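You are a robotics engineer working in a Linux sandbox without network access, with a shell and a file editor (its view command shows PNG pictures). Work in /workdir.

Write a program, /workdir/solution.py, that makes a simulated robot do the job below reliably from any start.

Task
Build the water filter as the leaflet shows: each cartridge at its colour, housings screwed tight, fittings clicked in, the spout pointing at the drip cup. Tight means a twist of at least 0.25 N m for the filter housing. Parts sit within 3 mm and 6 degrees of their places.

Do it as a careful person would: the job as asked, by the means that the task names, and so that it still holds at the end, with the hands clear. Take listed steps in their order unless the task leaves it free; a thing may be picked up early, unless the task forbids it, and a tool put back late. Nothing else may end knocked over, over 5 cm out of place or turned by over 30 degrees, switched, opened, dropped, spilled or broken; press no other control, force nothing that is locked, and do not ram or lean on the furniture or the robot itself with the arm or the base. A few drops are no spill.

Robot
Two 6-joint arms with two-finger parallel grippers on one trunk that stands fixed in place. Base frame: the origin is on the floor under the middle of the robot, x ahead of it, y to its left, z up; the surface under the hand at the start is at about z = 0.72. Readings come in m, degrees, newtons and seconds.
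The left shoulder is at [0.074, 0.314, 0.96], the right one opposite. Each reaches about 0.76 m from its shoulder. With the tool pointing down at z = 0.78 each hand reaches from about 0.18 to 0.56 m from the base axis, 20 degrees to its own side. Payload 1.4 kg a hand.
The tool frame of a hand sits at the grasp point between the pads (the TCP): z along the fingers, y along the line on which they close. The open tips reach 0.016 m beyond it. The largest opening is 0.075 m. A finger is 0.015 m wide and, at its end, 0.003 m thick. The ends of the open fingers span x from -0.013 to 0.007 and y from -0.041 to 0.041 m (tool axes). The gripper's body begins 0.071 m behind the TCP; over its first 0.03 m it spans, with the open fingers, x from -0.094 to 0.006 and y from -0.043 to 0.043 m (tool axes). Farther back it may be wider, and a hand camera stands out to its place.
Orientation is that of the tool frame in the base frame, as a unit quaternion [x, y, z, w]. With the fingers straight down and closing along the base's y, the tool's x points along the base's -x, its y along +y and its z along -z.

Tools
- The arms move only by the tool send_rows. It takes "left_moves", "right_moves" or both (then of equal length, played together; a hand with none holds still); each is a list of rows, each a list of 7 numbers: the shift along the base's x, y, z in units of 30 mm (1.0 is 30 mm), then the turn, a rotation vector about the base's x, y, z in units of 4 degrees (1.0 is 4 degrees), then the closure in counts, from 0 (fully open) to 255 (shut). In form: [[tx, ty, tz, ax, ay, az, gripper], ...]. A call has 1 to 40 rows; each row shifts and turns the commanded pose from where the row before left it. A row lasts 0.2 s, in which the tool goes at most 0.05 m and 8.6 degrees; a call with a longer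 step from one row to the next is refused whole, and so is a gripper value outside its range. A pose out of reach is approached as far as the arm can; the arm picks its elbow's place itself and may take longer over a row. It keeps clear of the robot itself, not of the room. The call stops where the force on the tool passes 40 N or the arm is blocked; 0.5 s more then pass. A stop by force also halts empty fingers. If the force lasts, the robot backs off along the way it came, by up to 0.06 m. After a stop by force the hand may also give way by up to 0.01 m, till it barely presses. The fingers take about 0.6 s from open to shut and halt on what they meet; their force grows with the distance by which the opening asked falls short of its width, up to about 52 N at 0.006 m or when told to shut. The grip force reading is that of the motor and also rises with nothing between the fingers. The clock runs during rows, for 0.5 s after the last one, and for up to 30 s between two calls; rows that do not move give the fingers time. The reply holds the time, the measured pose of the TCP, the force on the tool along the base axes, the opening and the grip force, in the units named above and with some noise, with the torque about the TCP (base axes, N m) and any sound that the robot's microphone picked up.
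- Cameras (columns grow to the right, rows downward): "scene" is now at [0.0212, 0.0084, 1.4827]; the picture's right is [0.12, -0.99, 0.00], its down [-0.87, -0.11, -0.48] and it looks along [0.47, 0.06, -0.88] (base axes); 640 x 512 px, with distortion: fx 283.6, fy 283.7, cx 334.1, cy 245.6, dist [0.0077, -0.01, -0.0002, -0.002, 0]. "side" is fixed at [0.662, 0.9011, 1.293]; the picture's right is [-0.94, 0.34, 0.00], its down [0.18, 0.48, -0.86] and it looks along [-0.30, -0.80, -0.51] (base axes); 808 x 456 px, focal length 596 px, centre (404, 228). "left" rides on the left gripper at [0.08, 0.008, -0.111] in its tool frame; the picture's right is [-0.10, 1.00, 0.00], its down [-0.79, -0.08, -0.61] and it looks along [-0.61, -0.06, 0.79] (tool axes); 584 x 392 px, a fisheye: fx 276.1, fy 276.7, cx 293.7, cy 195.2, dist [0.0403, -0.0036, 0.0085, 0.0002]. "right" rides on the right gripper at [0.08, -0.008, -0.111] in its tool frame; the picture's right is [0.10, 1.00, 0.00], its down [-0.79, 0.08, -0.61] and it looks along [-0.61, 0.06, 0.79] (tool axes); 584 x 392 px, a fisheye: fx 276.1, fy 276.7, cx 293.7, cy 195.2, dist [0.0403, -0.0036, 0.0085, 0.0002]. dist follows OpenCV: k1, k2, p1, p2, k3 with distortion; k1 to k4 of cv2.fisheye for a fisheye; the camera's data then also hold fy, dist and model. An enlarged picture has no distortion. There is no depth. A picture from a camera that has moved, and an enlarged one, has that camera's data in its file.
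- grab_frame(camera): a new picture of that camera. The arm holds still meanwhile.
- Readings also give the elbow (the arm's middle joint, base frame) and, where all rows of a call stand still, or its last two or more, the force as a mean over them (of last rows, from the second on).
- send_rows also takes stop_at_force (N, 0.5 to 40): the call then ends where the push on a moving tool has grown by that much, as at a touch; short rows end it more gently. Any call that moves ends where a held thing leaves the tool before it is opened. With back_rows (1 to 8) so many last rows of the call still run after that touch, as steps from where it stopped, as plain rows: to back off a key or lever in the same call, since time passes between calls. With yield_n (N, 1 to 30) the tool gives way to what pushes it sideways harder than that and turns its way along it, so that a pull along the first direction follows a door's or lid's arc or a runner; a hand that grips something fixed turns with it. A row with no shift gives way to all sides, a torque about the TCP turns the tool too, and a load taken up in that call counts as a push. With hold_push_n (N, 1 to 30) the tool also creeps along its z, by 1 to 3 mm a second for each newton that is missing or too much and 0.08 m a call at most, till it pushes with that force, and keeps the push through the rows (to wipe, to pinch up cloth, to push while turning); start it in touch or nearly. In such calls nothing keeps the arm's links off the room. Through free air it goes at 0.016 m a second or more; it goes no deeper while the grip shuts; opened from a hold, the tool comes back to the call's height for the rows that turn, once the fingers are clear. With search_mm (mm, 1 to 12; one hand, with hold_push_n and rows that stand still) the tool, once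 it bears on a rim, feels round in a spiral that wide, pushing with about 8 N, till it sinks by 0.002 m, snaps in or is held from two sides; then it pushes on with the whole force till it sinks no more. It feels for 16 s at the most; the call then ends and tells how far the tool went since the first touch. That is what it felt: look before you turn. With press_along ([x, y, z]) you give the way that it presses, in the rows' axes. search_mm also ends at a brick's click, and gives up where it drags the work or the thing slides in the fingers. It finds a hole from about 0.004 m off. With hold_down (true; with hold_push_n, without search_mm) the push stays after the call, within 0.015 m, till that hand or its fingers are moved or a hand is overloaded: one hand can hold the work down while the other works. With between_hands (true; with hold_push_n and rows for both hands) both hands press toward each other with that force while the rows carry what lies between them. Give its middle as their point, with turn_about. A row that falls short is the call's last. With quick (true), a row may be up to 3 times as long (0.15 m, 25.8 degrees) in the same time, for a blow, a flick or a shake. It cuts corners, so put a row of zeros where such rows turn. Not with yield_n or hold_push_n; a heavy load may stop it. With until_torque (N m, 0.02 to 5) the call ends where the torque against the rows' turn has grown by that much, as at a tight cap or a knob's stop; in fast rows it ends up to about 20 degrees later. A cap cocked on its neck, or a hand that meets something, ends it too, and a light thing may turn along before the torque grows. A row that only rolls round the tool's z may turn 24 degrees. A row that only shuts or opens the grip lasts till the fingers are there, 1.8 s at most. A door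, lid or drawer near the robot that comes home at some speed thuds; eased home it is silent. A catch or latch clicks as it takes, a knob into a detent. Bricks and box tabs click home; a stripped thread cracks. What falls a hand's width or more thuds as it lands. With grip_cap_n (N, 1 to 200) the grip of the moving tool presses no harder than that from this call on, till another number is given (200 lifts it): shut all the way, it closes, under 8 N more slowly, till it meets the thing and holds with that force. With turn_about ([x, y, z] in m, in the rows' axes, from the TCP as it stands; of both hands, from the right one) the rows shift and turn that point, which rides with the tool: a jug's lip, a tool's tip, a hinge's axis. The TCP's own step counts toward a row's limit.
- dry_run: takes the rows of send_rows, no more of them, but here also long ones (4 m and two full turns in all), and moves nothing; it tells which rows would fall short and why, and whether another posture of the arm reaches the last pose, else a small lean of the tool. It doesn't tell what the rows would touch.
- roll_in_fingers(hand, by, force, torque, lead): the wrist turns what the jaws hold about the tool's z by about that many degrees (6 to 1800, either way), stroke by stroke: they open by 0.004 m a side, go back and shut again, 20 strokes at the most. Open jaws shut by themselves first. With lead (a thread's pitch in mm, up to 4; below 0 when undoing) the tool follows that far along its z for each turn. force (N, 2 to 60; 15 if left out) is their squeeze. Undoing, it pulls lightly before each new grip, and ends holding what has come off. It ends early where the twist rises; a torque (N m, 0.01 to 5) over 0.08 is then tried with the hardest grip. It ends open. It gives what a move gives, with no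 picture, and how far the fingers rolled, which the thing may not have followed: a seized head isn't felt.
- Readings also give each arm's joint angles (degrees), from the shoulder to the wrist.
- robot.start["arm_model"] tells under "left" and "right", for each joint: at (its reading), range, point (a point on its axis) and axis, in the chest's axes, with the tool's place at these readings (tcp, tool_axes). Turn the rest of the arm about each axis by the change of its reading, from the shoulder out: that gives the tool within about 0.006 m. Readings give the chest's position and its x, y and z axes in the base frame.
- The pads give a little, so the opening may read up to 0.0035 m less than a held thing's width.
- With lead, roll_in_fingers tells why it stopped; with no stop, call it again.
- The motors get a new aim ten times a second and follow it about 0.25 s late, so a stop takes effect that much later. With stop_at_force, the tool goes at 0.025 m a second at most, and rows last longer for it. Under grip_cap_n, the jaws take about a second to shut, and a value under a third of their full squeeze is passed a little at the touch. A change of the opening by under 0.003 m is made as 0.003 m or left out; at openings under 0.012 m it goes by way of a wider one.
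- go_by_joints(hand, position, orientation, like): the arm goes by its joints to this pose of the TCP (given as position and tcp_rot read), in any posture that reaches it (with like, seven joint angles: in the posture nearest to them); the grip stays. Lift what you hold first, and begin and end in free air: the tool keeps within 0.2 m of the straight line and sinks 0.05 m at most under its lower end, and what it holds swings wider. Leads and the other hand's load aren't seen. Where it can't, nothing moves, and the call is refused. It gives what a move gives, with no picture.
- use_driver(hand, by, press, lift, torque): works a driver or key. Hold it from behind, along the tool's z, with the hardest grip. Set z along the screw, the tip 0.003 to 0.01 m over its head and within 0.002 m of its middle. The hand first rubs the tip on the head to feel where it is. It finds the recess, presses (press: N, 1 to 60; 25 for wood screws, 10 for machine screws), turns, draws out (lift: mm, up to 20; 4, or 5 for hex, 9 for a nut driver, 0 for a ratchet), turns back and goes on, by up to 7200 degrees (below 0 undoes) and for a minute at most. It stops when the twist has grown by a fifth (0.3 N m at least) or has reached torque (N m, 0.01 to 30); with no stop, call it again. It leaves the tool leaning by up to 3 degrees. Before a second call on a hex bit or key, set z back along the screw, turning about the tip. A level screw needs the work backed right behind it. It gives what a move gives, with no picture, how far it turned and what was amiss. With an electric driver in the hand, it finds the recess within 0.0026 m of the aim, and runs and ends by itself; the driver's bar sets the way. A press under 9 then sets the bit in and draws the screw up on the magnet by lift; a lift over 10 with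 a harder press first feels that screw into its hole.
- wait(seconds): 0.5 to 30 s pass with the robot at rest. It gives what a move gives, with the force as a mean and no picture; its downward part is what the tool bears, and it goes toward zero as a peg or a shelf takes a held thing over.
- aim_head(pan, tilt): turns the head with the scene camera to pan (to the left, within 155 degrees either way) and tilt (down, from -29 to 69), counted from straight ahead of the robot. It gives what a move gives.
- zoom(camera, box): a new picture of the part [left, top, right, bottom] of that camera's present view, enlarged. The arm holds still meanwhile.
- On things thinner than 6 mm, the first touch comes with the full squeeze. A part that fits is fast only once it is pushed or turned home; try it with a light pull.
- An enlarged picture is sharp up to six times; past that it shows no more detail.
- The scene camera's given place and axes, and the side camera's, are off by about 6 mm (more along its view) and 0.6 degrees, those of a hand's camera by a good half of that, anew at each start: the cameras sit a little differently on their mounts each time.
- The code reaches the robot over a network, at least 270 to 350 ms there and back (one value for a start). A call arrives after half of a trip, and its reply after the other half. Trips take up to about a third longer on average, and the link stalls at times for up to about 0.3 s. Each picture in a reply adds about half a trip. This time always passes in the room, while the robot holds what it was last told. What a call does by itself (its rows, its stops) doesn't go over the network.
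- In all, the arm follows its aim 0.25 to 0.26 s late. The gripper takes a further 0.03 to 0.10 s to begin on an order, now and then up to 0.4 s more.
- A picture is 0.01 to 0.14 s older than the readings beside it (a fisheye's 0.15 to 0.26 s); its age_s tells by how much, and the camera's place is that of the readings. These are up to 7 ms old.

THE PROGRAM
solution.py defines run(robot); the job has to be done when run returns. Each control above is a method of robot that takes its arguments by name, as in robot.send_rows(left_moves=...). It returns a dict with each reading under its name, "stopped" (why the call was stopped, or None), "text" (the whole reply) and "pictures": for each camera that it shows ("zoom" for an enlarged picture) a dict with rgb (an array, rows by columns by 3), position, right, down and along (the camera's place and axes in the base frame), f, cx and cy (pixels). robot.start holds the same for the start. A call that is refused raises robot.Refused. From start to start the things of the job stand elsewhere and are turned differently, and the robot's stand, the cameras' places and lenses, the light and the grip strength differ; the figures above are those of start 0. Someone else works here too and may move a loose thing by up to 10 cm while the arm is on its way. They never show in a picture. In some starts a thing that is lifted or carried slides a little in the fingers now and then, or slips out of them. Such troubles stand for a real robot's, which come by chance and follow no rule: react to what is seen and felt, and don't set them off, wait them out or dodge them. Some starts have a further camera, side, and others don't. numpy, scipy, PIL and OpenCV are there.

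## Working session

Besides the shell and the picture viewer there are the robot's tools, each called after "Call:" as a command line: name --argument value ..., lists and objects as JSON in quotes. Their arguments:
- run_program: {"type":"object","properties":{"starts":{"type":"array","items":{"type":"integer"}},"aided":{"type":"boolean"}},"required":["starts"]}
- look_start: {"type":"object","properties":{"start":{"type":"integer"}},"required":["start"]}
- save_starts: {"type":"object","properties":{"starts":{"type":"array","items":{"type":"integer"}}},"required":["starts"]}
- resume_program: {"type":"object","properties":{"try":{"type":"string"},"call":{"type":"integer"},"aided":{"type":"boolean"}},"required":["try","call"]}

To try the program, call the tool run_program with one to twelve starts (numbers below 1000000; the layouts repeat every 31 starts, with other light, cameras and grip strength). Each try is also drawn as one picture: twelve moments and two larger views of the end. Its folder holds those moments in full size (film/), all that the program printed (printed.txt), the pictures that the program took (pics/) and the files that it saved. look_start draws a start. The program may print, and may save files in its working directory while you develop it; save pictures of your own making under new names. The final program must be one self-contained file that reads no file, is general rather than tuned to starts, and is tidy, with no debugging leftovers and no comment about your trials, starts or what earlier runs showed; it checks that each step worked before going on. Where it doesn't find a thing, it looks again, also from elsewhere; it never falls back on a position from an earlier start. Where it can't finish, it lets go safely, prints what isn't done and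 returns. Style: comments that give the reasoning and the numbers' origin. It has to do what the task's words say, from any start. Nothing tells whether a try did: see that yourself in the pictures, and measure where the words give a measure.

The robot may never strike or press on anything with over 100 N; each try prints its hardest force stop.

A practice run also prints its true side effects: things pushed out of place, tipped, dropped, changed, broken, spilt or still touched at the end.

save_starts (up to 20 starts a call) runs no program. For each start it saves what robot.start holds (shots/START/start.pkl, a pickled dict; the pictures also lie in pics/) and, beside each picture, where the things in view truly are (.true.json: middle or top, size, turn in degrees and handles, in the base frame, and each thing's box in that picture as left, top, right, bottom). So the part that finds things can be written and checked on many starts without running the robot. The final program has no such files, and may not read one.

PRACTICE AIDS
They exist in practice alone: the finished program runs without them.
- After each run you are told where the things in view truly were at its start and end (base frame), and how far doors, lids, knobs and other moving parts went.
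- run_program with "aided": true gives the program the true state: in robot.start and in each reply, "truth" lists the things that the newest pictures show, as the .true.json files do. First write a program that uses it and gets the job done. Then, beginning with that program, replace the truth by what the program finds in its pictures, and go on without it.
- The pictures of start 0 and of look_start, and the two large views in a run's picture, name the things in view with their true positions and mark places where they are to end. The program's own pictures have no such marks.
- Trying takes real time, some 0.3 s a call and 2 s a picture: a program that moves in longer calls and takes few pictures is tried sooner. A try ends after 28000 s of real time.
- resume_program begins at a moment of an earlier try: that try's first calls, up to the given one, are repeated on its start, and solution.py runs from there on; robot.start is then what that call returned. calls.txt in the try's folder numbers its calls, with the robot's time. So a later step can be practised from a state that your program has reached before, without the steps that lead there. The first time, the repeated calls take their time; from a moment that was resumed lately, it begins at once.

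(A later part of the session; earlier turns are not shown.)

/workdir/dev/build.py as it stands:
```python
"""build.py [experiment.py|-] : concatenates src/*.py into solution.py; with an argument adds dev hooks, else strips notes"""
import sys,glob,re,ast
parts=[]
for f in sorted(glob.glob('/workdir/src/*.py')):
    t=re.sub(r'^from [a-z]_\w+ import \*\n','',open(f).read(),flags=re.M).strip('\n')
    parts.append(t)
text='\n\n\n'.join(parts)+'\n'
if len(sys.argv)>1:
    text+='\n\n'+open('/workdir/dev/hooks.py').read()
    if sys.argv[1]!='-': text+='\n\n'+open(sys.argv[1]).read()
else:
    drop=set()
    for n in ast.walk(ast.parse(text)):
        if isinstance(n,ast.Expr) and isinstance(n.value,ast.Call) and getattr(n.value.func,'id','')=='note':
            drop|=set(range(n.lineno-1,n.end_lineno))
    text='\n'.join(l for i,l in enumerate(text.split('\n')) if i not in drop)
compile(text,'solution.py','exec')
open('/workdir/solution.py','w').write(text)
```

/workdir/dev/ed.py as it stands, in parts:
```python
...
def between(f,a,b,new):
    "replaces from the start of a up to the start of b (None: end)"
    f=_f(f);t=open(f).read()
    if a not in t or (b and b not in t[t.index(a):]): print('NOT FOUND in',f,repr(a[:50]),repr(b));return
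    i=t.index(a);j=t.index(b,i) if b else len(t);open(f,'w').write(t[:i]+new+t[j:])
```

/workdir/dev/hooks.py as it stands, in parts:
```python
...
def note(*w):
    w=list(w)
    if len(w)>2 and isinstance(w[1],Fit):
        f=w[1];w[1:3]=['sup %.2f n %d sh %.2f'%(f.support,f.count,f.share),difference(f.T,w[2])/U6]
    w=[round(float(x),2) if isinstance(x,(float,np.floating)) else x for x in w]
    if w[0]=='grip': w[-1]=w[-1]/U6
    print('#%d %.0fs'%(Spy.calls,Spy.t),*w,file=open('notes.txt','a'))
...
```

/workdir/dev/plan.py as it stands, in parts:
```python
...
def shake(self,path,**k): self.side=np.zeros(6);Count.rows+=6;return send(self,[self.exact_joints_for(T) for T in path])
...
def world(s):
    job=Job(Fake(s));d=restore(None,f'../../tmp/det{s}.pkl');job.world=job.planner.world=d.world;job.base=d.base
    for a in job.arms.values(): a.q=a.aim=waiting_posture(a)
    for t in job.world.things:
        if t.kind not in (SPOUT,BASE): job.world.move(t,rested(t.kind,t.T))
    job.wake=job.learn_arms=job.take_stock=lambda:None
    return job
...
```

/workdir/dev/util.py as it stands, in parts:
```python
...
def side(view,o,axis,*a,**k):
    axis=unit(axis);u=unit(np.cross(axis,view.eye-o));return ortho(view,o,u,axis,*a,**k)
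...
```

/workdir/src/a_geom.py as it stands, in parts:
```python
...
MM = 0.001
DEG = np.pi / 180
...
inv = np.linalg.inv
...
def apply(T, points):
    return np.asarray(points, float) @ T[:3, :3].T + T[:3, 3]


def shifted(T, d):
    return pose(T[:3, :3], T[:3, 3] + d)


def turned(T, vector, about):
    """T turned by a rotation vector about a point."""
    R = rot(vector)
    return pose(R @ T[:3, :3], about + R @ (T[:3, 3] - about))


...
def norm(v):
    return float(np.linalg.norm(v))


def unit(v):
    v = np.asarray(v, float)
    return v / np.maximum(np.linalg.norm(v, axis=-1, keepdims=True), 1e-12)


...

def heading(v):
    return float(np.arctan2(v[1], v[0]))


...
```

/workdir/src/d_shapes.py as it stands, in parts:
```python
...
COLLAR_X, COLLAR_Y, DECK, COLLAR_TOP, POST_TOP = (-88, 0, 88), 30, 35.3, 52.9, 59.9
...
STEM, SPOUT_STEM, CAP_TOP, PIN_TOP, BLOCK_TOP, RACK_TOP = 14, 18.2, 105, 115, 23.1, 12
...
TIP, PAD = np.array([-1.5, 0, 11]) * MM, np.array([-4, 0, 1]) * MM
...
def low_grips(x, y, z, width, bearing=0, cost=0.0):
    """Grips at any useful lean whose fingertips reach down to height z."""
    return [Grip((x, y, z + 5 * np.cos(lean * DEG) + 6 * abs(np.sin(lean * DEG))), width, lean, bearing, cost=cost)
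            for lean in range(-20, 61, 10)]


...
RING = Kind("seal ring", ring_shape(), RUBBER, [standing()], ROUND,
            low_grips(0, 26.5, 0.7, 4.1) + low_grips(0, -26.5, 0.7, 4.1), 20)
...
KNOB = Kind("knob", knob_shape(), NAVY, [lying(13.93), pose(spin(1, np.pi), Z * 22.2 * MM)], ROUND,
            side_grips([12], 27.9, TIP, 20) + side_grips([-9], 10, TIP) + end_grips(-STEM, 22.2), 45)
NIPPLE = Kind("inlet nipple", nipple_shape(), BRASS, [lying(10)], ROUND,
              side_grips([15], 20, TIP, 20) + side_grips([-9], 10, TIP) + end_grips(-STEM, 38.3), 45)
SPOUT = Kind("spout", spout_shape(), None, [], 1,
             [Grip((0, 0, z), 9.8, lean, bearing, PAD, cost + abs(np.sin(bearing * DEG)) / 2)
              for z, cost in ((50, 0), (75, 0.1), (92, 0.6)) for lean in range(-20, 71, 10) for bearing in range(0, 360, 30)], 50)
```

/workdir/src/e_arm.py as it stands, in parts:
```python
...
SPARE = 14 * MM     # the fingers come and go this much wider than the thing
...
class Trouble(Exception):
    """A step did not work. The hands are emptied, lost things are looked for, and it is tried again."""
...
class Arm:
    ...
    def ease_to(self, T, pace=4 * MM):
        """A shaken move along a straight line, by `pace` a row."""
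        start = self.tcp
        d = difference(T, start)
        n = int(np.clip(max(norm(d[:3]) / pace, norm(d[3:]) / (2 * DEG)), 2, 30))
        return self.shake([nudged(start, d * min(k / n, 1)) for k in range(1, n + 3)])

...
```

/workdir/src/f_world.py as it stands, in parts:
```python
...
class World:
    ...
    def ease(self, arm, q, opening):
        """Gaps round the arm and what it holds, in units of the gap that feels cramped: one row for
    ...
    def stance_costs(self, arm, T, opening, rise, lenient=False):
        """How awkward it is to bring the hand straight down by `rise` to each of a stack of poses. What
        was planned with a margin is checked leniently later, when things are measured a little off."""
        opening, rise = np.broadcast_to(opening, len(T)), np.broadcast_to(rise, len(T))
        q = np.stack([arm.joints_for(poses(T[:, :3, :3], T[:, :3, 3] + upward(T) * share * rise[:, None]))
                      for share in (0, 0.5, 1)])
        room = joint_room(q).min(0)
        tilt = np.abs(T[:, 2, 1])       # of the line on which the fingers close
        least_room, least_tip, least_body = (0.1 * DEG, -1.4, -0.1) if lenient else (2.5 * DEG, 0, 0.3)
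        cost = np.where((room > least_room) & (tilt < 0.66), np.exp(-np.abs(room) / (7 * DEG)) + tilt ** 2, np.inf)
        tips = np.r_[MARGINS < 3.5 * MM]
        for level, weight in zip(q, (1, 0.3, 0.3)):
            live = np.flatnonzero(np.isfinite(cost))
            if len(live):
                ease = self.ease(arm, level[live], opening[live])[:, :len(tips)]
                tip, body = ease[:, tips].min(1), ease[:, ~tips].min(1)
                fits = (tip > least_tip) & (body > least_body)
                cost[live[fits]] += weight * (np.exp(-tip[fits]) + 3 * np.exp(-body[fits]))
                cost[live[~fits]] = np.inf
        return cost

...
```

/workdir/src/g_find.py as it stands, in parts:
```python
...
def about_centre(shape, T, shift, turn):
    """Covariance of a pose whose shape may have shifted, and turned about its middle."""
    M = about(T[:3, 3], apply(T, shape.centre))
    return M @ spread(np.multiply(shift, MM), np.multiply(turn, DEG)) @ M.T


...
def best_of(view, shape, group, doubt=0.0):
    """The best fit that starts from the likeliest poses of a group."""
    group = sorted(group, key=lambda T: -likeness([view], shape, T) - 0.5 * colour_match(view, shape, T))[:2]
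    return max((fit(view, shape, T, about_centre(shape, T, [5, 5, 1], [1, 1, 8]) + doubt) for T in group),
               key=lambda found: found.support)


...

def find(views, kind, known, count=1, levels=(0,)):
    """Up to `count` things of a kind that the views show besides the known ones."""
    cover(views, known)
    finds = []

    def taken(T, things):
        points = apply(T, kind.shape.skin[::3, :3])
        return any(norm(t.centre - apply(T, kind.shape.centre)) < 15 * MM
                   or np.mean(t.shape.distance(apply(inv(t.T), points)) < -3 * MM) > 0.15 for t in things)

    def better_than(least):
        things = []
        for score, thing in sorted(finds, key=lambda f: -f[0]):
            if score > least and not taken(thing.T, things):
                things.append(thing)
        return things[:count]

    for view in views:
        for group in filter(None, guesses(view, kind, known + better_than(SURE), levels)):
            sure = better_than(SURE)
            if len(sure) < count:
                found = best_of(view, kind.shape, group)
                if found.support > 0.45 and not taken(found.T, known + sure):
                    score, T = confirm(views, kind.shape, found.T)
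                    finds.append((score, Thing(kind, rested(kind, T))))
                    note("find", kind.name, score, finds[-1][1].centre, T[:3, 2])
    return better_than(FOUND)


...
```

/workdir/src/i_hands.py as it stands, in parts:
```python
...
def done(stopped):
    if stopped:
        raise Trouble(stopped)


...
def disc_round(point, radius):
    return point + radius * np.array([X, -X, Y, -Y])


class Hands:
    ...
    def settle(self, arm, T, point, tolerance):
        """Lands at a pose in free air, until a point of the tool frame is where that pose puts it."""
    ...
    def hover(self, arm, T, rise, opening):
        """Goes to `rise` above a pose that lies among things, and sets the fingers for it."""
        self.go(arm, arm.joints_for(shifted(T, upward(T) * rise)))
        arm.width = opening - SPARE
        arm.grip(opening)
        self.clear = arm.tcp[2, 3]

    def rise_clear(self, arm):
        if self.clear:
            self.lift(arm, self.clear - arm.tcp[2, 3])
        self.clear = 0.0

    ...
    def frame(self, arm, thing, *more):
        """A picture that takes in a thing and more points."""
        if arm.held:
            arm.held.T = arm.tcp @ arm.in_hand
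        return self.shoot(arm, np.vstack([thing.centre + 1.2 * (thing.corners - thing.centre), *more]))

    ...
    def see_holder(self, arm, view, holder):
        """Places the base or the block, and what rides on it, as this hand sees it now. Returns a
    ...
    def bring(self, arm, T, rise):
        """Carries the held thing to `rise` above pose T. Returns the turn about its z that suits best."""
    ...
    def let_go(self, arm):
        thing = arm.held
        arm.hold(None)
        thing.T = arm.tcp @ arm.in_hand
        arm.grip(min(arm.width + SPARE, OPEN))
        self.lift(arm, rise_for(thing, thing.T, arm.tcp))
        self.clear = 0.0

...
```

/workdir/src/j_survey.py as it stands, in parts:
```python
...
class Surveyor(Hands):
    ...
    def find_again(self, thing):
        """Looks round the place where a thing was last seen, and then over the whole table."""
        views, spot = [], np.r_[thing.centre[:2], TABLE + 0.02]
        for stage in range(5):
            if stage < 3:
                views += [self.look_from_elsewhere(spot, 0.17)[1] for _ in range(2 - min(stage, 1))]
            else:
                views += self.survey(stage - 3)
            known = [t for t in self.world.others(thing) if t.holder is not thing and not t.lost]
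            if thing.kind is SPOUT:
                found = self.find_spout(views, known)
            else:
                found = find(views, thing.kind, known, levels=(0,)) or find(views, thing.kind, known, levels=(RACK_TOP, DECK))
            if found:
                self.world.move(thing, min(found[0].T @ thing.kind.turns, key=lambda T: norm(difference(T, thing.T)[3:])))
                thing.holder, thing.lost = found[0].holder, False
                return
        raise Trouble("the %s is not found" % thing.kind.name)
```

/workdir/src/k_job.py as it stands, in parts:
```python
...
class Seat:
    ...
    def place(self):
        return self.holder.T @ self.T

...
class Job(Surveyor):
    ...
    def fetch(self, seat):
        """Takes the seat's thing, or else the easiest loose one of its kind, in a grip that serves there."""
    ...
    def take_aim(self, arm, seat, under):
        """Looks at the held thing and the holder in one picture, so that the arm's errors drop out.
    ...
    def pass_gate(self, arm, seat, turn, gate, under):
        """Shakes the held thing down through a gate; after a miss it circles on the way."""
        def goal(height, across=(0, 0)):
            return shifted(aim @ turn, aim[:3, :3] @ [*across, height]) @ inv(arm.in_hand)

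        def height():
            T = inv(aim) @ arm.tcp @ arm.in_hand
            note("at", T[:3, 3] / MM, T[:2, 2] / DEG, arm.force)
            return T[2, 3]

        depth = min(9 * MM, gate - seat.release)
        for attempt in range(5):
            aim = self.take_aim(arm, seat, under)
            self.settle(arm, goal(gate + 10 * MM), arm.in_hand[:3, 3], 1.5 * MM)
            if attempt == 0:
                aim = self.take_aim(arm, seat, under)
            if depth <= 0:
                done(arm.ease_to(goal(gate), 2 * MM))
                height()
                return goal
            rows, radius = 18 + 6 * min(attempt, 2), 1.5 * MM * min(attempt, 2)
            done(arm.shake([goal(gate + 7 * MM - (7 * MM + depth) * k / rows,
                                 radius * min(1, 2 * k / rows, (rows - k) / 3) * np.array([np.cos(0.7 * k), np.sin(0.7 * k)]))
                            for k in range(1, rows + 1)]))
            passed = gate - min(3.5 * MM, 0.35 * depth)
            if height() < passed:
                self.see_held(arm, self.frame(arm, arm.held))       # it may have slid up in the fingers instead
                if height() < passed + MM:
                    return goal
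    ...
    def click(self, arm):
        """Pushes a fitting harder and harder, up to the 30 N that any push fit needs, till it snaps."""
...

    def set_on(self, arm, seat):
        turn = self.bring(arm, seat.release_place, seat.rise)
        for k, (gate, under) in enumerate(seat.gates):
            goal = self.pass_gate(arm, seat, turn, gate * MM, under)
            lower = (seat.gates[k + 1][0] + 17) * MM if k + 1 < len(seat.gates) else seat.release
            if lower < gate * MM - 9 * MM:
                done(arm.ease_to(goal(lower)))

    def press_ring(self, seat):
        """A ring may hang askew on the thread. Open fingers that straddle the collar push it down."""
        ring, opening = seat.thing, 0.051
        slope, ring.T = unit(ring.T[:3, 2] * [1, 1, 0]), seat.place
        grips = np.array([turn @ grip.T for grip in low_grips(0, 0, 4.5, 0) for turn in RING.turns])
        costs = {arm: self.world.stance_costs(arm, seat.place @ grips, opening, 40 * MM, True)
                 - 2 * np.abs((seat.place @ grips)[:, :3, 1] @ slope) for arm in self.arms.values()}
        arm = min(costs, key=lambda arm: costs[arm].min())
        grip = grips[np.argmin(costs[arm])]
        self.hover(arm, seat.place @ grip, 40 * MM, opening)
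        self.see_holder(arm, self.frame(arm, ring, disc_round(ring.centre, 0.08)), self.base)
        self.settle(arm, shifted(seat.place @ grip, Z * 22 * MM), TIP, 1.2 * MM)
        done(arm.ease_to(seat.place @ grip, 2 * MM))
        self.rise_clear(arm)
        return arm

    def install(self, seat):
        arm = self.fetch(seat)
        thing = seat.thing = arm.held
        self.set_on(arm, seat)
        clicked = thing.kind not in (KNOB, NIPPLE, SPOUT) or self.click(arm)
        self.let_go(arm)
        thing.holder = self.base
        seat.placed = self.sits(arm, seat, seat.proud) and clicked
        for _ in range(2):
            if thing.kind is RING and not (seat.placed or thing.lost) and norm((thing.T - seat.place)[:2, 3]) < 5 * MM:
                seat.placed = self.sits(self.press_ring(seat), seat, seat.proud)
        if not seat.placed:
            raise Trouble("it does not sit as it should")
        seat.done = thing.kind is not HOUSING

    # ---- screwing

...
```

View /workdir/pics/s.png

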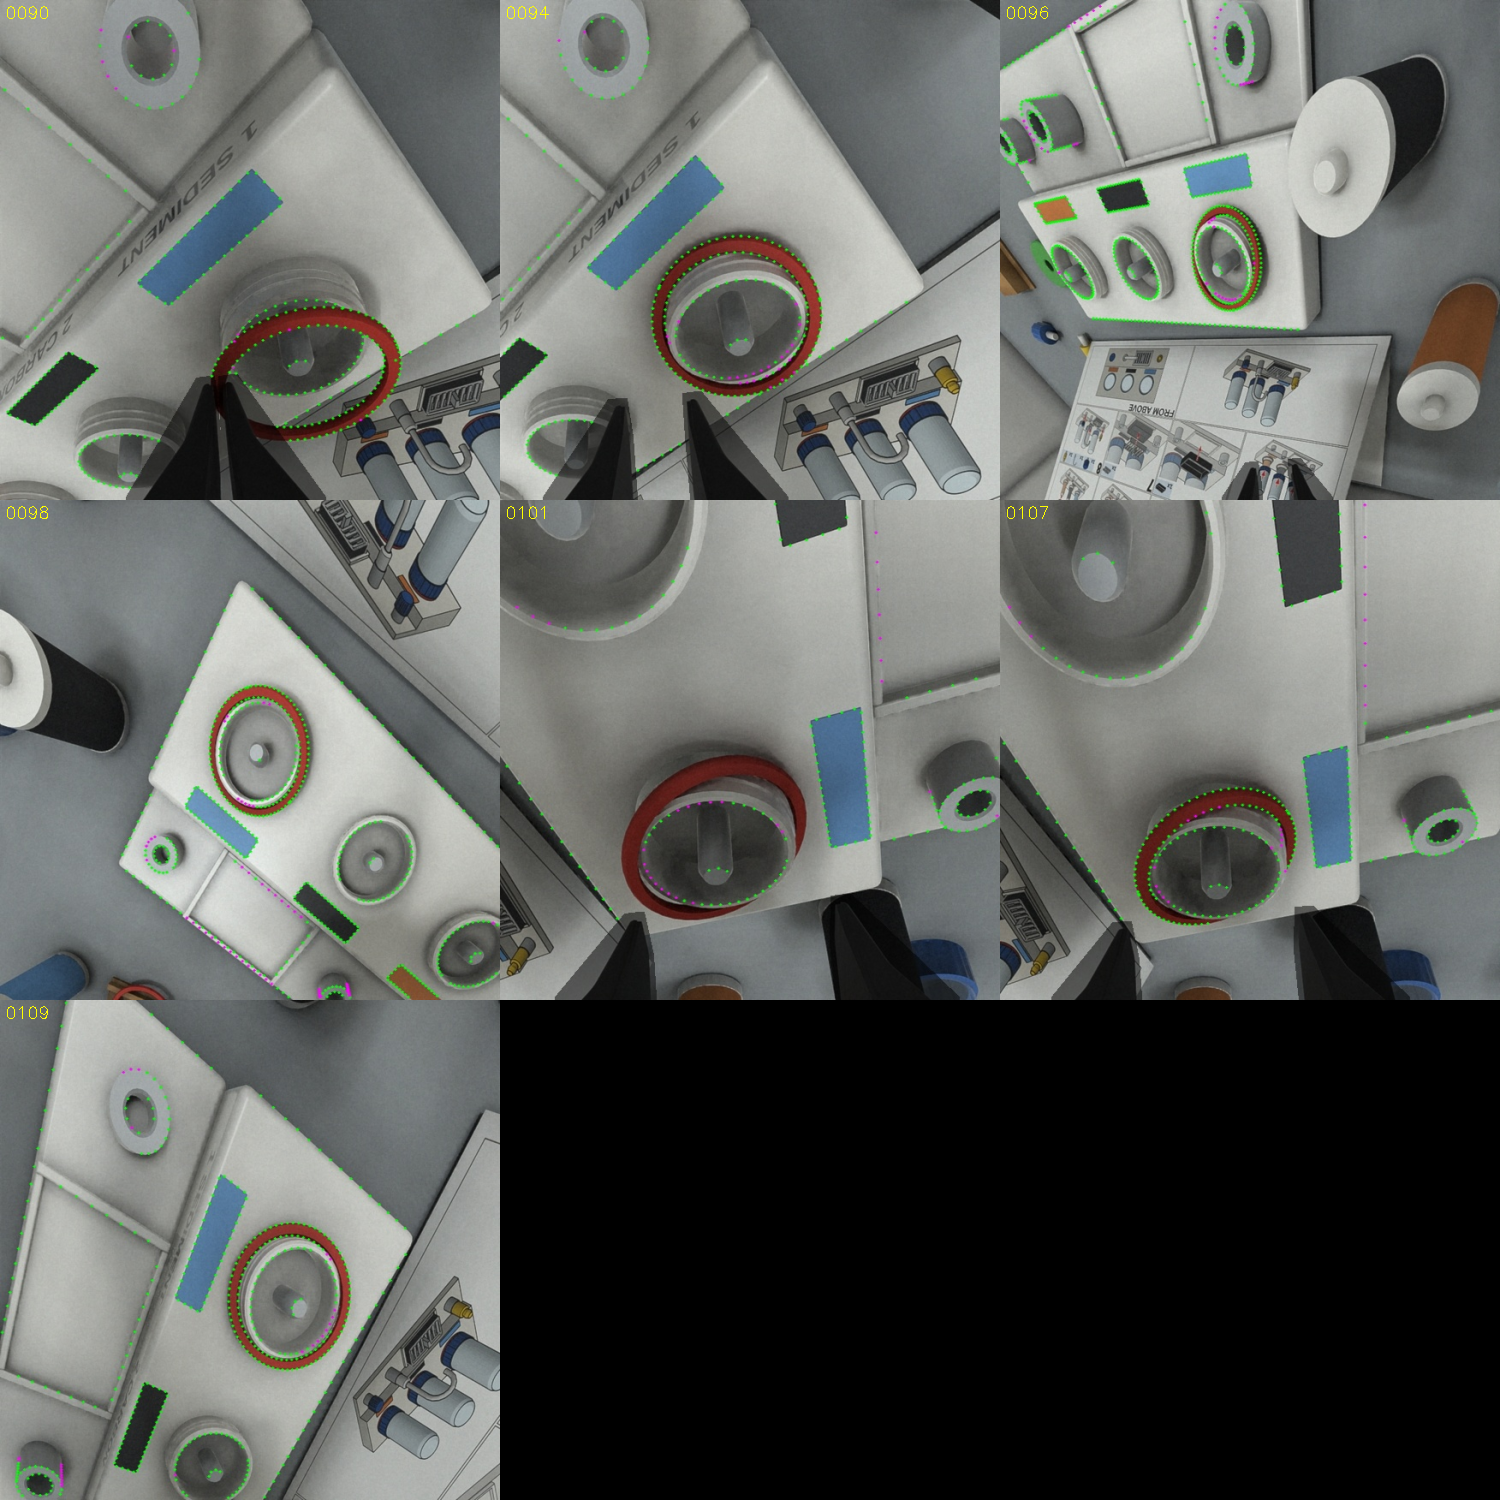

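```bash
cd /workdir; sed -n '/install seal/,$p' runs/032_start0/notes.txt | cut -c1-130 | sed -n '31,52p' | grep -v "base sup"; ./e <<'E'
between('k','        depth = min(9 * MM, gate - seat.release)','            rows, radius =','''        depth = min(9 * MM, gate - seat.release)
        for attempt in range(5):
            aim = self.take_aim(arm, seat, under)
            self.settle(arm, goal(gate + 10 * MM), arm.in_hand[:3, 3], 1.5 * MM)
            if attempt == 0:
                aim = self.take_aim(arm, seat, under)
''')
between('k','    def set_on','    def install','''    def set_on(self, arm, seat):
        turn = self.bring(arm, seat.release_place, seat.rise)
        if seat.kind is RING:
            return self.hook_ring(arm, seat, turn)
        for k, (gate, under) in enumerate(seat.gates):
            goal = self.pass_gate(arm, seat, turn, gate * MM, under)
            lower = (seat.gates[k + 1][0] + 17) * MM if k + 1 < len(seat.gates) else seat.release
            if lower < gate * MM - 9 * MM:
                done(arm.ease_to(goal(lower)))

    def hook_ring(self, arm, seat, turn):
        """The inner finger can't pass the collar's rim, so a ring has to fall the rest of the way. Dropped
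        level, it may catch the rim and wedge: its far side is dipped round the collar and drawn against it."""
        def goal(up, out):
            T = seat.release_place @ turn @ inv(arm.in_hand)
            far = unit((seat.place[:3, 3] - apply(T, TIP)) * [1, 1, 0])
            return shifted(turned(T, np.cross(Z, far) * 7 * DEG, apply(T, TIP)), (Z * up + far * out) * MM)

        self.take_aim(arm, seat, None)
        self.settle(arm, goal(14, 1.5), arm.in_hand[:3, 3], 1.5 * MM)
        self.take_aim(arm, seat, None)
        done(arm.shake([goal(up, out) for up, out in polyline(16, (14, 1.5), (8, 1.5), (2.5, 1.5), (0, -1.5), (-1, -1.5))]))
        note("at", (inv(seat.place) @ arm.tcp @ arm.in_hand)[:3, 3] / MM)

    def press_ring(self, seat):
        """Pushes a wedged ring down by its high side. The fingertip lands on the collar's rim, slides
        off its edge and follows the wall (radius 23 mm) down."""
        def goal(radius, up):
            T = seat.place @ grip
            return shifted(T, T[:3, 1] * np.sign(T[:3, 1] @ high) * (radius * MM - opening / 2) + Z * (up - 4.5) * MM)

        ring, opening = seat.thing, 0.056
        high, ring.T = unit(ring.T[:3, 2] * [-1, -1, 0]), seat.place
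        grips = np.array([turn @ grip.T for grip in low_grips(0, 0, 4.5, 0) for turn in RING.turns])
        costs = {arm: self.world.stance_costs(arm, seat.place @ grips, opening, 40 * MM, True)
                 + 3 * np.abs(np.cross((seat.place @ grips)[:, :3, 1], high)[:, 2]) for arm in self.arms.values()}
        arm = min(costs, key=lambda arm: costs[arm].min())
        grip = grips[np.argmin(costs[arm])]
        self.hover(arm, seat.place @ grip, 40 * MM, opening)
        self.see_holder(arm, self.frame(arm, ring, disc_round(ring.centre, 0.08)), self.base)
        self.settle(arm, goal(22, 29), TIP, 1.5 * MM)
        done(arm.shake([goal(*point) for point in polyline(24, (22, 29), (22, 16), (25, 13), (23, 8), (23, 4))]))
        self.rise_clear(arm)
        return arm

''')
between('k','        for _ in range(2):\n            if thing.kind is RING','        if not seat.placed:\n            raise Trouble("it does not sit','')
sub('k','''    def install(self, seat):
        arm = self.fetch(seat)
        thing = seat.thing = arm.held
        self.set_on(arm, seat)
        clicked = thing.kind not in (KNOB, NIPPLE, SPOUT) or self.click(arm)
        self.let_go(arm)
        thing.holder = self.base
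''','''    def install(self, seat):
        thing, clicked = seat.thing, True
        if thing and thing.kind is RING and norm((thing.T - seat.place)[:2, 3]) < 4 * MM:
            arm = self.press_ring(seat)
        else:
            arm = self.fetch(seat)
            thing = seat.thing = arm.held
            self.set_on(arm, seat)
            clicked = thing.kind not in (KNOB, NIPPLE, SPOUT) or self.click(arm)
            self.let_go(arm)
        thing.holder = self.base
''')
sub('a','def heading(v):','''def polyline(count, *corners):
    """Points along straight legs, as many on each."""
    along = np.linspace(0, len(corners) - 1, count + 1)[1:]
    return np.stack([np.interp(along, range(len(corners)), column) for column in zip(*corners)], 1)


def heading(v):''')
sub('f','''        for level, weight in zip(q, (1, 0.3, 0.3)):
''','''        for level, closing, weight in ((q[0], 0, 1), (q[2], 0, 0.3), (q[1], 0, 0.3), (q[0], SPARE - 2 * MM, 0)):
''')
sub('f','ease = self.ease(arm, level[live], opening[live])','ease = self.ease(arm, level[live], opening[live] - closing)')
sub('k','self.world.stance_costs(arm, seat.place @ grips, opening, 40 * MM, True)','self.world.stance_costs(arm, seat.place @ grips, opening + 4 * MM, 40 * MM, True)')
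sub('g','def find(views, kind, known, count=1, levels=(0,)):\n    """Up to `count` things of a kind that the views show besides the known ones."""','def find(views, kind, known, count=1, levels=(0,), tumbled=False):\n    """Up to `count` things of a kind that the views show besides the known ones. A tumbled thing may\n    lie on others at any slant."""')
sub('g','                found = best_of(view, kind.shape, group)\n','                found = best_of(view, kind.shape, group, about_centre(kind.shape, group[0], [4, 4, 7], 13) * tumbled)\n')
sub('j','found = find(views, thing.kind, known, levels=(0,)) or find(views, thing.kind, known, levels=(RACK_TOP, DECK))','''found = find(views, thing.kind, known) or find(views, thing.kind, known, 1, (6, 20, 36, 50), True)''')
E
python3 dev/build.py - && timeout 100 python3 dev/plan.py 1
```

```text
#116 240s land [-0.66 -1.18 -0.12]
#117 243s land [ 1.21 -0.05  1.71]
#118 246s land [-0.98  0.29 -0.84]
#121 254s seated seal ring 0.89 95 [-0.23  0.55  8.99] [ -6.69 -15.87] -0.96
#123 260s seated seal ring 0.98 111 [0.53 0.28 8.47] [ -5.49 -14.5 ] -0.71
#125 264s seated seal ring 0.96 112 [-0.13  0.87  8.39] [ -7.09 -15.55] -0.99
#125 264s TROUBLE advance it does not sit as it should
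#125 264s PLAN seal ring 0.76 left 10 11 True [0.51 0.17 0.77]
#128 270s loose sup 0.96 n 100 sh 0.76 [ 0.27 -0.39  0.71  0.   -0.27  0.27] 1.0
#129 273s land [-0.24 -0.18  0.37]
#131 283s grip 3.5 21.3 [-1.03 -0.3   1.31  0.05  0.37  0.36]
#132 285s REPLY stopped in row 6 (left hand): the held thing left the tool; the commanded pose is now the measured one {"left join
#132 285s TROUBLE advance stopped in row 6 (left hand): the held thing left the tool; the commanded pose is now the measured one
#133 285s held sup 0.97 n 116 sh 0.85 [  0.06   0.71 -31.23 -10.54   5.72  -1.76]
#137 291s held sup 0.00 n 136 sh 1.00 [-1.71  1.24 -0.95  0.51  1.06  0.27]
#137 291s TROUBLE advance it is not seen in the fingers
#138 291s held sup 0.00 n 136 sh 1.00 [-0.1   0.15  0.64  0.34  0.31  0.05]
#219 388s TROUBLE advance the seal ring is not found
#301 486s TROUBLE advance the seal ring is not found
1 cpu 22 rows 3116 ring:0.7r0 ring:0.7l9 ring:0.7l0 cart:1.3l28 cart:1.0l31 cart:1.2r31 disc:0.8r6 disc:1.0r5 disc:1.0r3 hous:0.7l32 S1.1r40/150 hous:0.8l31 S1.1l29/150 hous:0.5l51> hous:0.7l32 S1.0l10/210 cup:0.9r14 grid:1.2l6 nipp:0.7r3> nipp:1.3r12 knob:0.6r37> knob:1.0r12 spou:1.1r312
```

```bash
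cd /workdir && wc -l src/* && cat src/k_job.py
```

```text
    87 src/a_geom.py
    96 src/b_kin.py
   357 src/c_fit.py
   296 src/d_shapes.py
   327 src/e_arm.py
   182 src/f_world.py
   175 src/g_find.py
    95 src/h_plan.py
   235 src/i_hands.py
   161 src/j_survey.py
   380 src/k_job.py
  2391 total
from j_survey import *

# ----------------------------------------------------------------------------------------------
# The job
# ----------------------------------------------------------------------------------------------
ATTEMPTS = 9
SCREW_GRIP = 108 * MM   # so high on a housing that the fingers pass over the neighbours' discs


class Seat:
    """Where a thing is to end on its holder (mm, degrees), and how it gets there.

    gates: the heights above that place at which it has to find its way onto or into something, each
    with the seat whose thing forms that gate, if any. release: the height at which it is let go.
    proud: how much too high it may then look, which is well under the lowest gate."""

    def __init__(self, kind, place, gates, release, proud, turn=0):
        self.kind, self.gates, self.release, self.proud = kind, gates, release * MM, proud * MM
        self.T = pose(spin(2, turn * DEG), np.multiply(place, MM))
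        self.rise = (gates[0][0] + 25 - max(release, 0)) * MM      # from the release to free air
        self.holder = self.thing = None
        self.placed = self.done = False     # a housing is placed first and screwed down afterwards

    @property
    def place(self):
        return self.holder.T @ self.T

    @property
    def release_place(self):
        return shifted(self.place, Z * max(self.release, 0))


def leaflet_steps():
    """The seats, step by step. Within a step the leaflet leaves the order free."""
    rings = [Seat(RING, (x, COLLAR_Y, DECK), [(17, None)], 17, 4.5) for x in COLLAR_X]
    cartridges = [Seat(kind, (x, COLLAR_Y, DECK), [(24.6, None)], 1, 7) for kind, x in zip(CARTRIDGES, COLLAR_X)]
    discs = [Seat(DISC, (x, COLLAR_Y, DECK + CAP_TOP), [(10, under)], 0, 5) for under, x in zip(cartridges, COLLAR_X)]
    housings = [Seat(HOUSING, (x, COLLAR_Y, DECK + 4), [(111, under), (13.4, None)], 3, 11.5)
                for under, x in zip(discs, COLLAR_X)]
    cup = Seat(CUP, (FRAME_X, FRAME_Y, SHELF), [(4.4, None)], -1.5, 3)
    grid = Seat(GRID, (FRAME_X, FRAME_Y, SHELF + 4), [(15.6, None)], -2, 5)
    knob, nipple, spout = (Seat(kind, (SOCKETS[name][0], SOCKET_Y, SOCKETS[name][1]), [(length, None)], 0, 3.5, 180)
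                           for kind, name, length in ((KNOB, "knob", STEM), (NIPPLE, "nipple", STEM),
                                                      (SPOUT, "spout", SPOUT_STEM)))
    return [rings, cartridges, discs, housings, [cup], [grid], [knob, nipple], [spout]]


class Job(Surveyor):
    def __init__(self, robot):
        super().__init__(robot)
        self.refused = robot.Refused
        self.steps = leaflet_steps()
        self.seats = sum(self.steps, [])

    # ---- putting a thing on its seat

    def fetch(self, seat):
        """Takes the seat's thing, or else the easiest loose one of its kind, in a grip that serves there."""
        rise, used = seat.rise + 5 * MM, [other.thing for other in self.seats]
        thing = seat.thing or min((thing for thing in self.world.of_kind(seat.kind) if thing not in used),
                                  key=lambda thing: self.planner.effort(thing, seat.release_place, rise))
        for _ in range(4):
            goal, lift = seat.release_place, max(40 * MM, seat.rise if thing.holder else 0)
            arm, grip, turn, target = self.planner.next_move(thing, lift, goal, rise)
            self.pick(arm, thing, grip, turn, lift)
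            if target is goal:
                return arm
            self.put_down(arm, target)
        raise Trouble("no grip serves")

    def put_down(self, arm, T):
        if arm.held.kind is not SPOUT:
            return super().put_down(arm, T)
        block = self.world.of_kind(BLOCK)[0]
        seat = Seat(SPOUT, Z * BLOCK_TOP, [(SPOUT_STEM, None)], 0, 0, heading((inv(block.T) @ T)[:3, 0]) / DEG)
        seat.holder, spout = block, arm.held
        self.set_on(arm, seat)
        self.let_go(arm)
        spout.T, spout.holder = seat.place, block

    def take_aim(self, arm, seat, under):
        """Looks at the held thing and the holder in one picture, so that the arm's errors drop out.
        Returns the pose to aim at, which follows the top of the thing underneath, since that may lean."""
        middle = apply(seat.holder.T, seat.T[:3, 3] * [1, 0.3, 0] + Z * 0.03)
        view = self.frame(arm, arm.held, disc_round(middle, 0.08))
        self.see_held(arm, view)
        doubt = self.see_holder(arm, view, seat.holder)
        aim = seat.place
        if under:
            T, play = under.place, 2 * MM if under.kind is DISC else 0.5 * MM
            found = self.locate(view, under.thing, doubt(T[:3, 3]) + spread([play, play, 0.3 * MM], 1.2 * DEG), T)
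            note("under", found, T)
            if found.support > 0.4:
                top = Z * under.thing.shape.corners[:, 2].max() - Z * 5 * MM
                under.thing.T, aim = found.T, shifted(aim, (apply(found.T, top) - apply(T, top)) * [1, 1, 0])
            elif colour_match(view, under.thing.shape, T) < 0.2:
                under.placed, under.done, under.thing.lost = False, False, True
                raise Trouble("the %s has left its place" % under.kind.name)
        return aim

    def pass_gate(self, arm, seat, turn, gate, under):
        """Shakes the held thing down through a gate; after a miss it circles on the way."""
        def goal(height, across=(0, 0)):
            return shifted(aim @ turn, aim[:3, :3] @ [*across, height]) @ inv(arm.in_hand)

        def height():
            T = inv(aim) @ arm.tcp @ arm.in_hand
            note("at", T[:3, 3] / MM, T[:2, 2] / DEG, arm.force)
            return T[2, 3]

        depth = min(9 * MM, gate - seat.release)
        for attempt in range(5):
            aim = self.take_aim(arm, seat, under)
            self.settle(arm, goal(gate + 10 * MM), arm.in_hand[:3, 3], 1.5 * MM)
            if attempt == 0:
                aim = self.take_aim(arm, seat, under)
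            rows, radius = 18 + 6 * min(attempt, 2), 1.5 * MM * min(attempt, 2)
            done(arm.shake([goal(gate + 7 * MM - (7 * MM + depth) * k / rows,
                                 radius * min(1, 2 * k / rows, (rows - k) / 3) * np.array([np.cos(0.7 * k), np.sin(0.7 * k)]))
                            for k in range(1, rows + 1)]))
            passed = gate - min(3.5 * MM, 0.35 * depth)
            if height() < passed:
                self.see_held(arm, self.frame(arm, arm.held))       # it may have slid up in the fingers instead
                if height() < passed + MM:
                    return goal
            self.lift(arm, gate + 12 * MM - height())
        raise Trouble("it does not go in")

    def click(self, arm):
        """Pushes a fitting harder and harder, up to the 30 N that any push fit needs, till it snaps."""
        arm.heard = ""
        for force in (8, 14, 20, 26, 32, 36):
            stopped = arm.exert(-force * np.eye(6)[2], arm.in_hand[:3, 3])
            note("push", force, arm.force, arm.heard, stopped)
            if stopped or "snap" in arm.heard or "click" in arm.heard:
                break
        arm.relax()
        return "snap" in arm.heard or "click" in arm.heard

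    def measure(self, arm, view, seat):
        """How a seat's thing lies relative to it; None if it isn't seen there."""
        thing = seat.thing
        self.see_holder(arm, view, self.base)
        found = self.locate(view, thing, spread(np.array([2, 2, 5]) * MM, 3 * DEG), seat.place)
        T = inv(seat.place) @ found.T
        note("seated", thing.kind.name, found.support, found.count, T[:3, 3] / MM, T[:2, 2] / DEG, heading(T[:3, 0]) / DEG)
        if found.support < 0.5:
            return None
        thing.T = found.T
        return T

    def sits(self, arm, seat, proud):
        """Whether a thing is on its seat; a doubtful picture is followed by others from elsewhere."""
        thing = seat.thing
        thing.T = seat.place
        view = self.frame(arm, thing, disc_round(thing.T[:3, 3], 0.09))
        for look in range(3):
            T = self.measure(arm, view, seat)
            askew = T is not None and not thing.kind.round and abs(wrap(heading(T[:3, 0]), np.pi)) > 5.5 * DEG
            if T is not None and norm(T[:2, 3]) < 3.5 * MM and T[2, 3] < proud and T[2, 2] > np.cos(5.5 * DEG) and not askew:
                thing.T = seat.place @ pose(None, Z * max(T[2, 3], 0) * (thing.kind is HOUSING))
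                return True
            if look < 2:
                arm, view = self.look_from_elsewhere(thing.centre, 0.1, 0.18, 0.3)
        thing.lost = T is None
        return False

    def set_on(self, arm, seat):
        turn = self.bring(arm, seat.release_place, seat.rise)
        if seat.kind is RING:
            return self.hook_ring(arm, seat, turn)
        for k, (gate, under) in enumerate(seat.gates):
            goal = self.pass_gate(arm, seat, turn, gate * MM, under)
            lower = (seat.gates[k + 1][0] + 17) * MM if k + 1 < len(seat.gates) else seat.release
            if lower < gate * MM - 9 * MM:
                done(arm.ease_to(goal(lower)))

    def hook_ring(self, arm, seat, turn):
        """The inner finger can't pass the collar's rim, so a ring has to fall the rest of the way. Dropped
        level, it may catch the rim and wedge: its far side is dipped round the collar and drawn against it."""
        def goal(up, out):
            T = seat.release_place @ turn @ inv(arm.in_hand)
            far = unit((seat.place[:3, 3] - apply(T, TIP)) * [1, 1, 0])
            return shifted(turned(T, np.cross(Z, far) * 7 * DEG, apply(T, TIP)), (Z * up + far * out) * MM)

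        self.take_aim(arm, seat, None)
        self.settle(arm, goal(14, 1.5), arm.in_hand[:3, 3], 1.5 * MM)
        self.take_aim(arm, seat, None)
        done(arm.shake([goal(up, out) for up, out in polyline(16, (14, 1.5), (8, 1.5), (2.5, 1.5), (0, -1.5), (-1, -1.5))]))
        note("at", (inv(seat.place) @ arm.tcp @ arm.in_hand)[:3, 3] / MM)

    def press_ring(self, seat):
        """Pushes a wedged ring down by its high side. The fingertip lands on the collar's rim, slides
        off its edge and follows the wall (radius 23 mm) down."""
        def goal(radius, up):
            T = seat.place @ grip
            return shifted(T, T[:3, 1] * np.sign(T[:3, 1] @ high) * (radius * MM - opening / 2) + Z * (up - 4.5) * MM)

        ring, opening = seat.thing, 0.056
        high, ring.T = unit(ring.T[:3, 2] * [-1, -1, 0]), seat.place
        grips = np.array([turn @ grip.T for grip in low_grips(0, 0, 4.5, 0) for turn in RING.turns])
        costs = {arm: self.world.stance_costs(arm, seat.place @ grips, opening + 4 * MM, 40 * MM, True)
                 + 3 * np.abs(np.cross((seat.place @ grips)[:, :3, 1], high)[:, 2]) for arm in self.arms.values()}
        arm = min(costs, key=lambda arm: costs[arm].min())
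        grip = grips[np.argmin(costs[arm])]
        self.hover(arm, seat.place @ grip, 40 * MM, opening)
        self.see_holder(arm, self.frame(arm, ring, disc_round(ring.centre, 0.08)), self.base)
        self.settle(arm, goal(22, 29), TIP, 1.5 * MM)
        done(arm.shake([goal(*point) for point in polyline(24, (22, 29), (22, 16), (25, 13), (23, 8), (23, 4))]))
        self.rise_clear(arm)
        return arm

    def install(self, seat):
        thing, clicked = seat.thing, True
        if thing and thing.kind is RING and norm((thing.T - seat.place)[:2, 3]) < 4 * MM:
            arm = self.press_ring(seat)
        else:
            arm = self.fetch(seat)
            thing = seat.thing = arm.held
            self.set_on(arm, seat)
            clicked = thing.kind not in (KNOB, NIPPLE, SPOUT) or self.click(arm)
            self.let_go(arm)
        thing.holder = self.base
        seat.placed = self.sits(arm, seat, seat.proud) and clicked
        if not seat.placed:
            raise Trouble("it does not sit as it should")
        seat.done = thing.kind is not HOUSING

    # ---- screwing

    def screw_grip(self, thing, lean, bearing):
        R = attitude(bearing, lean)
        return poses(R, thing.T[:3, 3] + Z * SCREW_GRIP - R @ PAD)

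    def stroke(self, thing):
        """The arm, lean and range of bearings that give the longest free stroke round a housing."""
        strokes = []
        for arm in self.arms.values():
            bearings = heading(thing.T[:3, 3] - waist(arm.hand)) + np.arange(-110, 111, 5) * DEG
            for lean in np.arange(0, 51, 10) * DEG:
                costs = self.world.stance_costs(arm, self.screw_grip(thing, lean, bearings), 0.068, 45 * MM)
                for first in range(len(bearings)):
                    for last in range(first + 4, len(bearings)):
                        worst = costs[first:last + 1].max()
                        strokes.append((worst + 2 / (bearings[last] - bearings[first]) + (lean > 41 * DEG),
                                        arm, lean, bearings[last], bearings[first]))
        cost, *stroke = min(strokes, key=lambda s: s[0] + self.planner.whim * self.draw.random())
        note("STROKE", cost, stroke[0].hand, np.array(stroke[1:]) / DEG)
        if not np.isfinite(cost):
            raise Trouble("no room to turn it")
        return stroke

    def twist(self, arm):
        """The torque with which the hand turns the housing, clockwise from above."""
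        return (arm.torque - np.cross(arm.tcp[:3, :3] @ PAD, arm.force))[2]

    def tighten(self, arm):
        """Leans on the housing with 0.8 N m, of which about 0.55 arrive. Tells whether it held against
        well over the 0.25 N m asked for, twice in a row."""
        arm.grip(0, grip_cap_n=40)
        held = 0
        for attempt in range(8):
            done(arm.exert(-0.8 * np.eye(6)[5], PAD))
            note("twist", self.twist(arm), heading(arm.tcp[:3, 1]) / DEG, arm.force)
            held = held + 1 if self.twist(arm) > 0.4 else 0
            if held == 2 or self.twist(arm) < 0.15 or joint_room(arm.q) < 3 * DEG:
                break
        arm.relax()
        return held == 2

    def screw(self, seat):
        """Turns a housing down in strokes: two turns of a 4 mm thread. The grip of a stroke slips at
        0.5 N m, so that the end of the thread can't be rammed."""
        thing = seat.thing
        arm, lean, start, end = self.stroke(thing)
        self.hover(arm, self.screw_grip(thing, lean, start), 45 * MM, 0.068)
        self.settle(arm, shifted(self.screw_grip(thing, lean, start), Z * 35 * MM), PAD, 2.5 * MM)
        turned_by, tight, stiff = 0.0, False, False
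        while not tight and turned_by < 1500 * DEG:
            view = self.frame(arm, thing, disc_round(thing.T[:3, 3], 0.08))
            self.see_holder(arm, view, self.base)
            found = self.locate(view, thing, spread(np.array([1, 1, 2]) * MM, DEG))
            note("housing", found, thing.T, (inv(seat.place) @ found.T)[:3, 3] / MM)
            if found.support > 0.5:
                thing.T = pose(thing.T[:3, :3], found.T[:3, 3])
            done(arm.ease_to(self.screw_grip(thing, lean, start)))
            tight = stiff and self.tighten(arm)
            if not tight:
                arm.grip(0, grip_cap_n=25)
                bearings = np.linspace(start, end, int((start - end) / (5 * DEG)) + 2)
                path = [shifted(T, -Z * MM * (1 + 4 * (start - b) / (2 * np.pi)))
                        for b, T in zip(bearings, self.screw_grip(thing, lean, bearings))]
                before = heading(arm.tcp[:3, 1])
                stopped = arm.follow([arm.exact_joints_for(T) for T in path[1:]], 0.12, until_torque=0.3)
                gone = (before - heading(arm.tcp[:3, 1]) + 0.5) % (2 * np.pi) - 0.5
                turned_by += gone
                stiff = bool(stopped) or self.twist(arm) > 0.2 or turned_by > 800 * DEG
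                note("stroke", gone / DEG, turned_by / DEG, self.twist(arm), stopped, difference(arm.tcp, path[-1])[:3] / MM)
                arm.relax()
            arm.grip(0.068)
            if not tight:
                thing.T = shifted(thing.T, -Z * 4 * MM * gone / (2 * np.pi))
                back = np.linspace(start - gone, start, int(gone / (8 * DEG)) + 3)[1:]
                done(arm.follow([arm.exact_joints_for(T) for T in self.screw_grip(thing, lean, back)], 0.2))
        self.rise_clear(arm)
        seat.done = self.sits(arm, seat, 3 * MM) and tight
        if not seat.done:
            raise Trouble("it is not screwed down tight")

    # ---- the whole

    def recover(self):
        """Brings the working hand into the clear, empties it, and finds whatever has gone missing."""
        arm = self.active
        if arm and arm.held:
            try:
                if arm.opening < arm.width - 6 * MM:
                    raise Trouble("the fingers are empty")
                self.see_held(arm, self.frame(arm, arm.held))
            except Trouble:
                arm.held.lost = True
                arm.hold(None)
        if arm and not arm.held and arm.opening < arm.width + SPARE / 2:
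            arm.grip(min(arm.width + SPARE, OPEN))
        if arm:
            self.rise_clear(arm)
        if arm and arm.held:
            self.put_aside(arm)
        for thing in self.world.things:
            if thing.lost:
                self.find_again(thing)

    def persist(self, step, *arguments):
        """Tries a step till it works, each time a little differently."""
        for attempt in range(ATTEMPTS):
            self.planner.whim = 0.25 * attempt
            try:
                self.recover()
                return step(*arguments)
            except (Trouble, self.refused) as trouble:
                note("TROUBLE", step.__name__, trouble)
                last = trouble
        raise Trouble(str(last))

    def advance(self):
        """Works on the first seat that is not done."""
        seat = next(seat for seat in self.seats if not seat.done)
        (self.screw if seat.placed else self.install)(seat)

    def order_seats(self):
        """Far seats first, as seen from where the things lie, so that none is built in."""
        for step in self.steps:
            source = np.mean([thing.centre for seat in step for thing in self.world.of_kind(seat.kind)], 0)
            for seat in step:
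                seat.holder = self.base
            step.sort(key=lambda seat: -norm(seat.place[:3, 3] - source))
        self.seats = sum(self.steps, [])

    def build(self):
        for step in (self.wake, self.learn_arms, self.take_stock, self.order_seats):
            self.persist(step)
        for _ in range(2 * len(self.seats)):
            if not all(seat.done for seat in self.seats):
                self.persist(self.advance)

    def withdraw(self):
        for thing in self.world.things:
            thing.lost = False
        self.persist(lambda: self.active and self.park(self.active))


def run(robot):
    job = Job(robot)
    for stage in (job.build, job.withdraw):
        try:
            stage()
        except (Trouble, robot.Refused) as trouble:
            print("Stopped:", trouble)
    undone = [seat.kind.name + " (not screwed tight)" * seat.placed for seat in job.seats if not seat.done]
    print("Not done: " + ", ".join(undone) if undone else "The water filter is built.")
```

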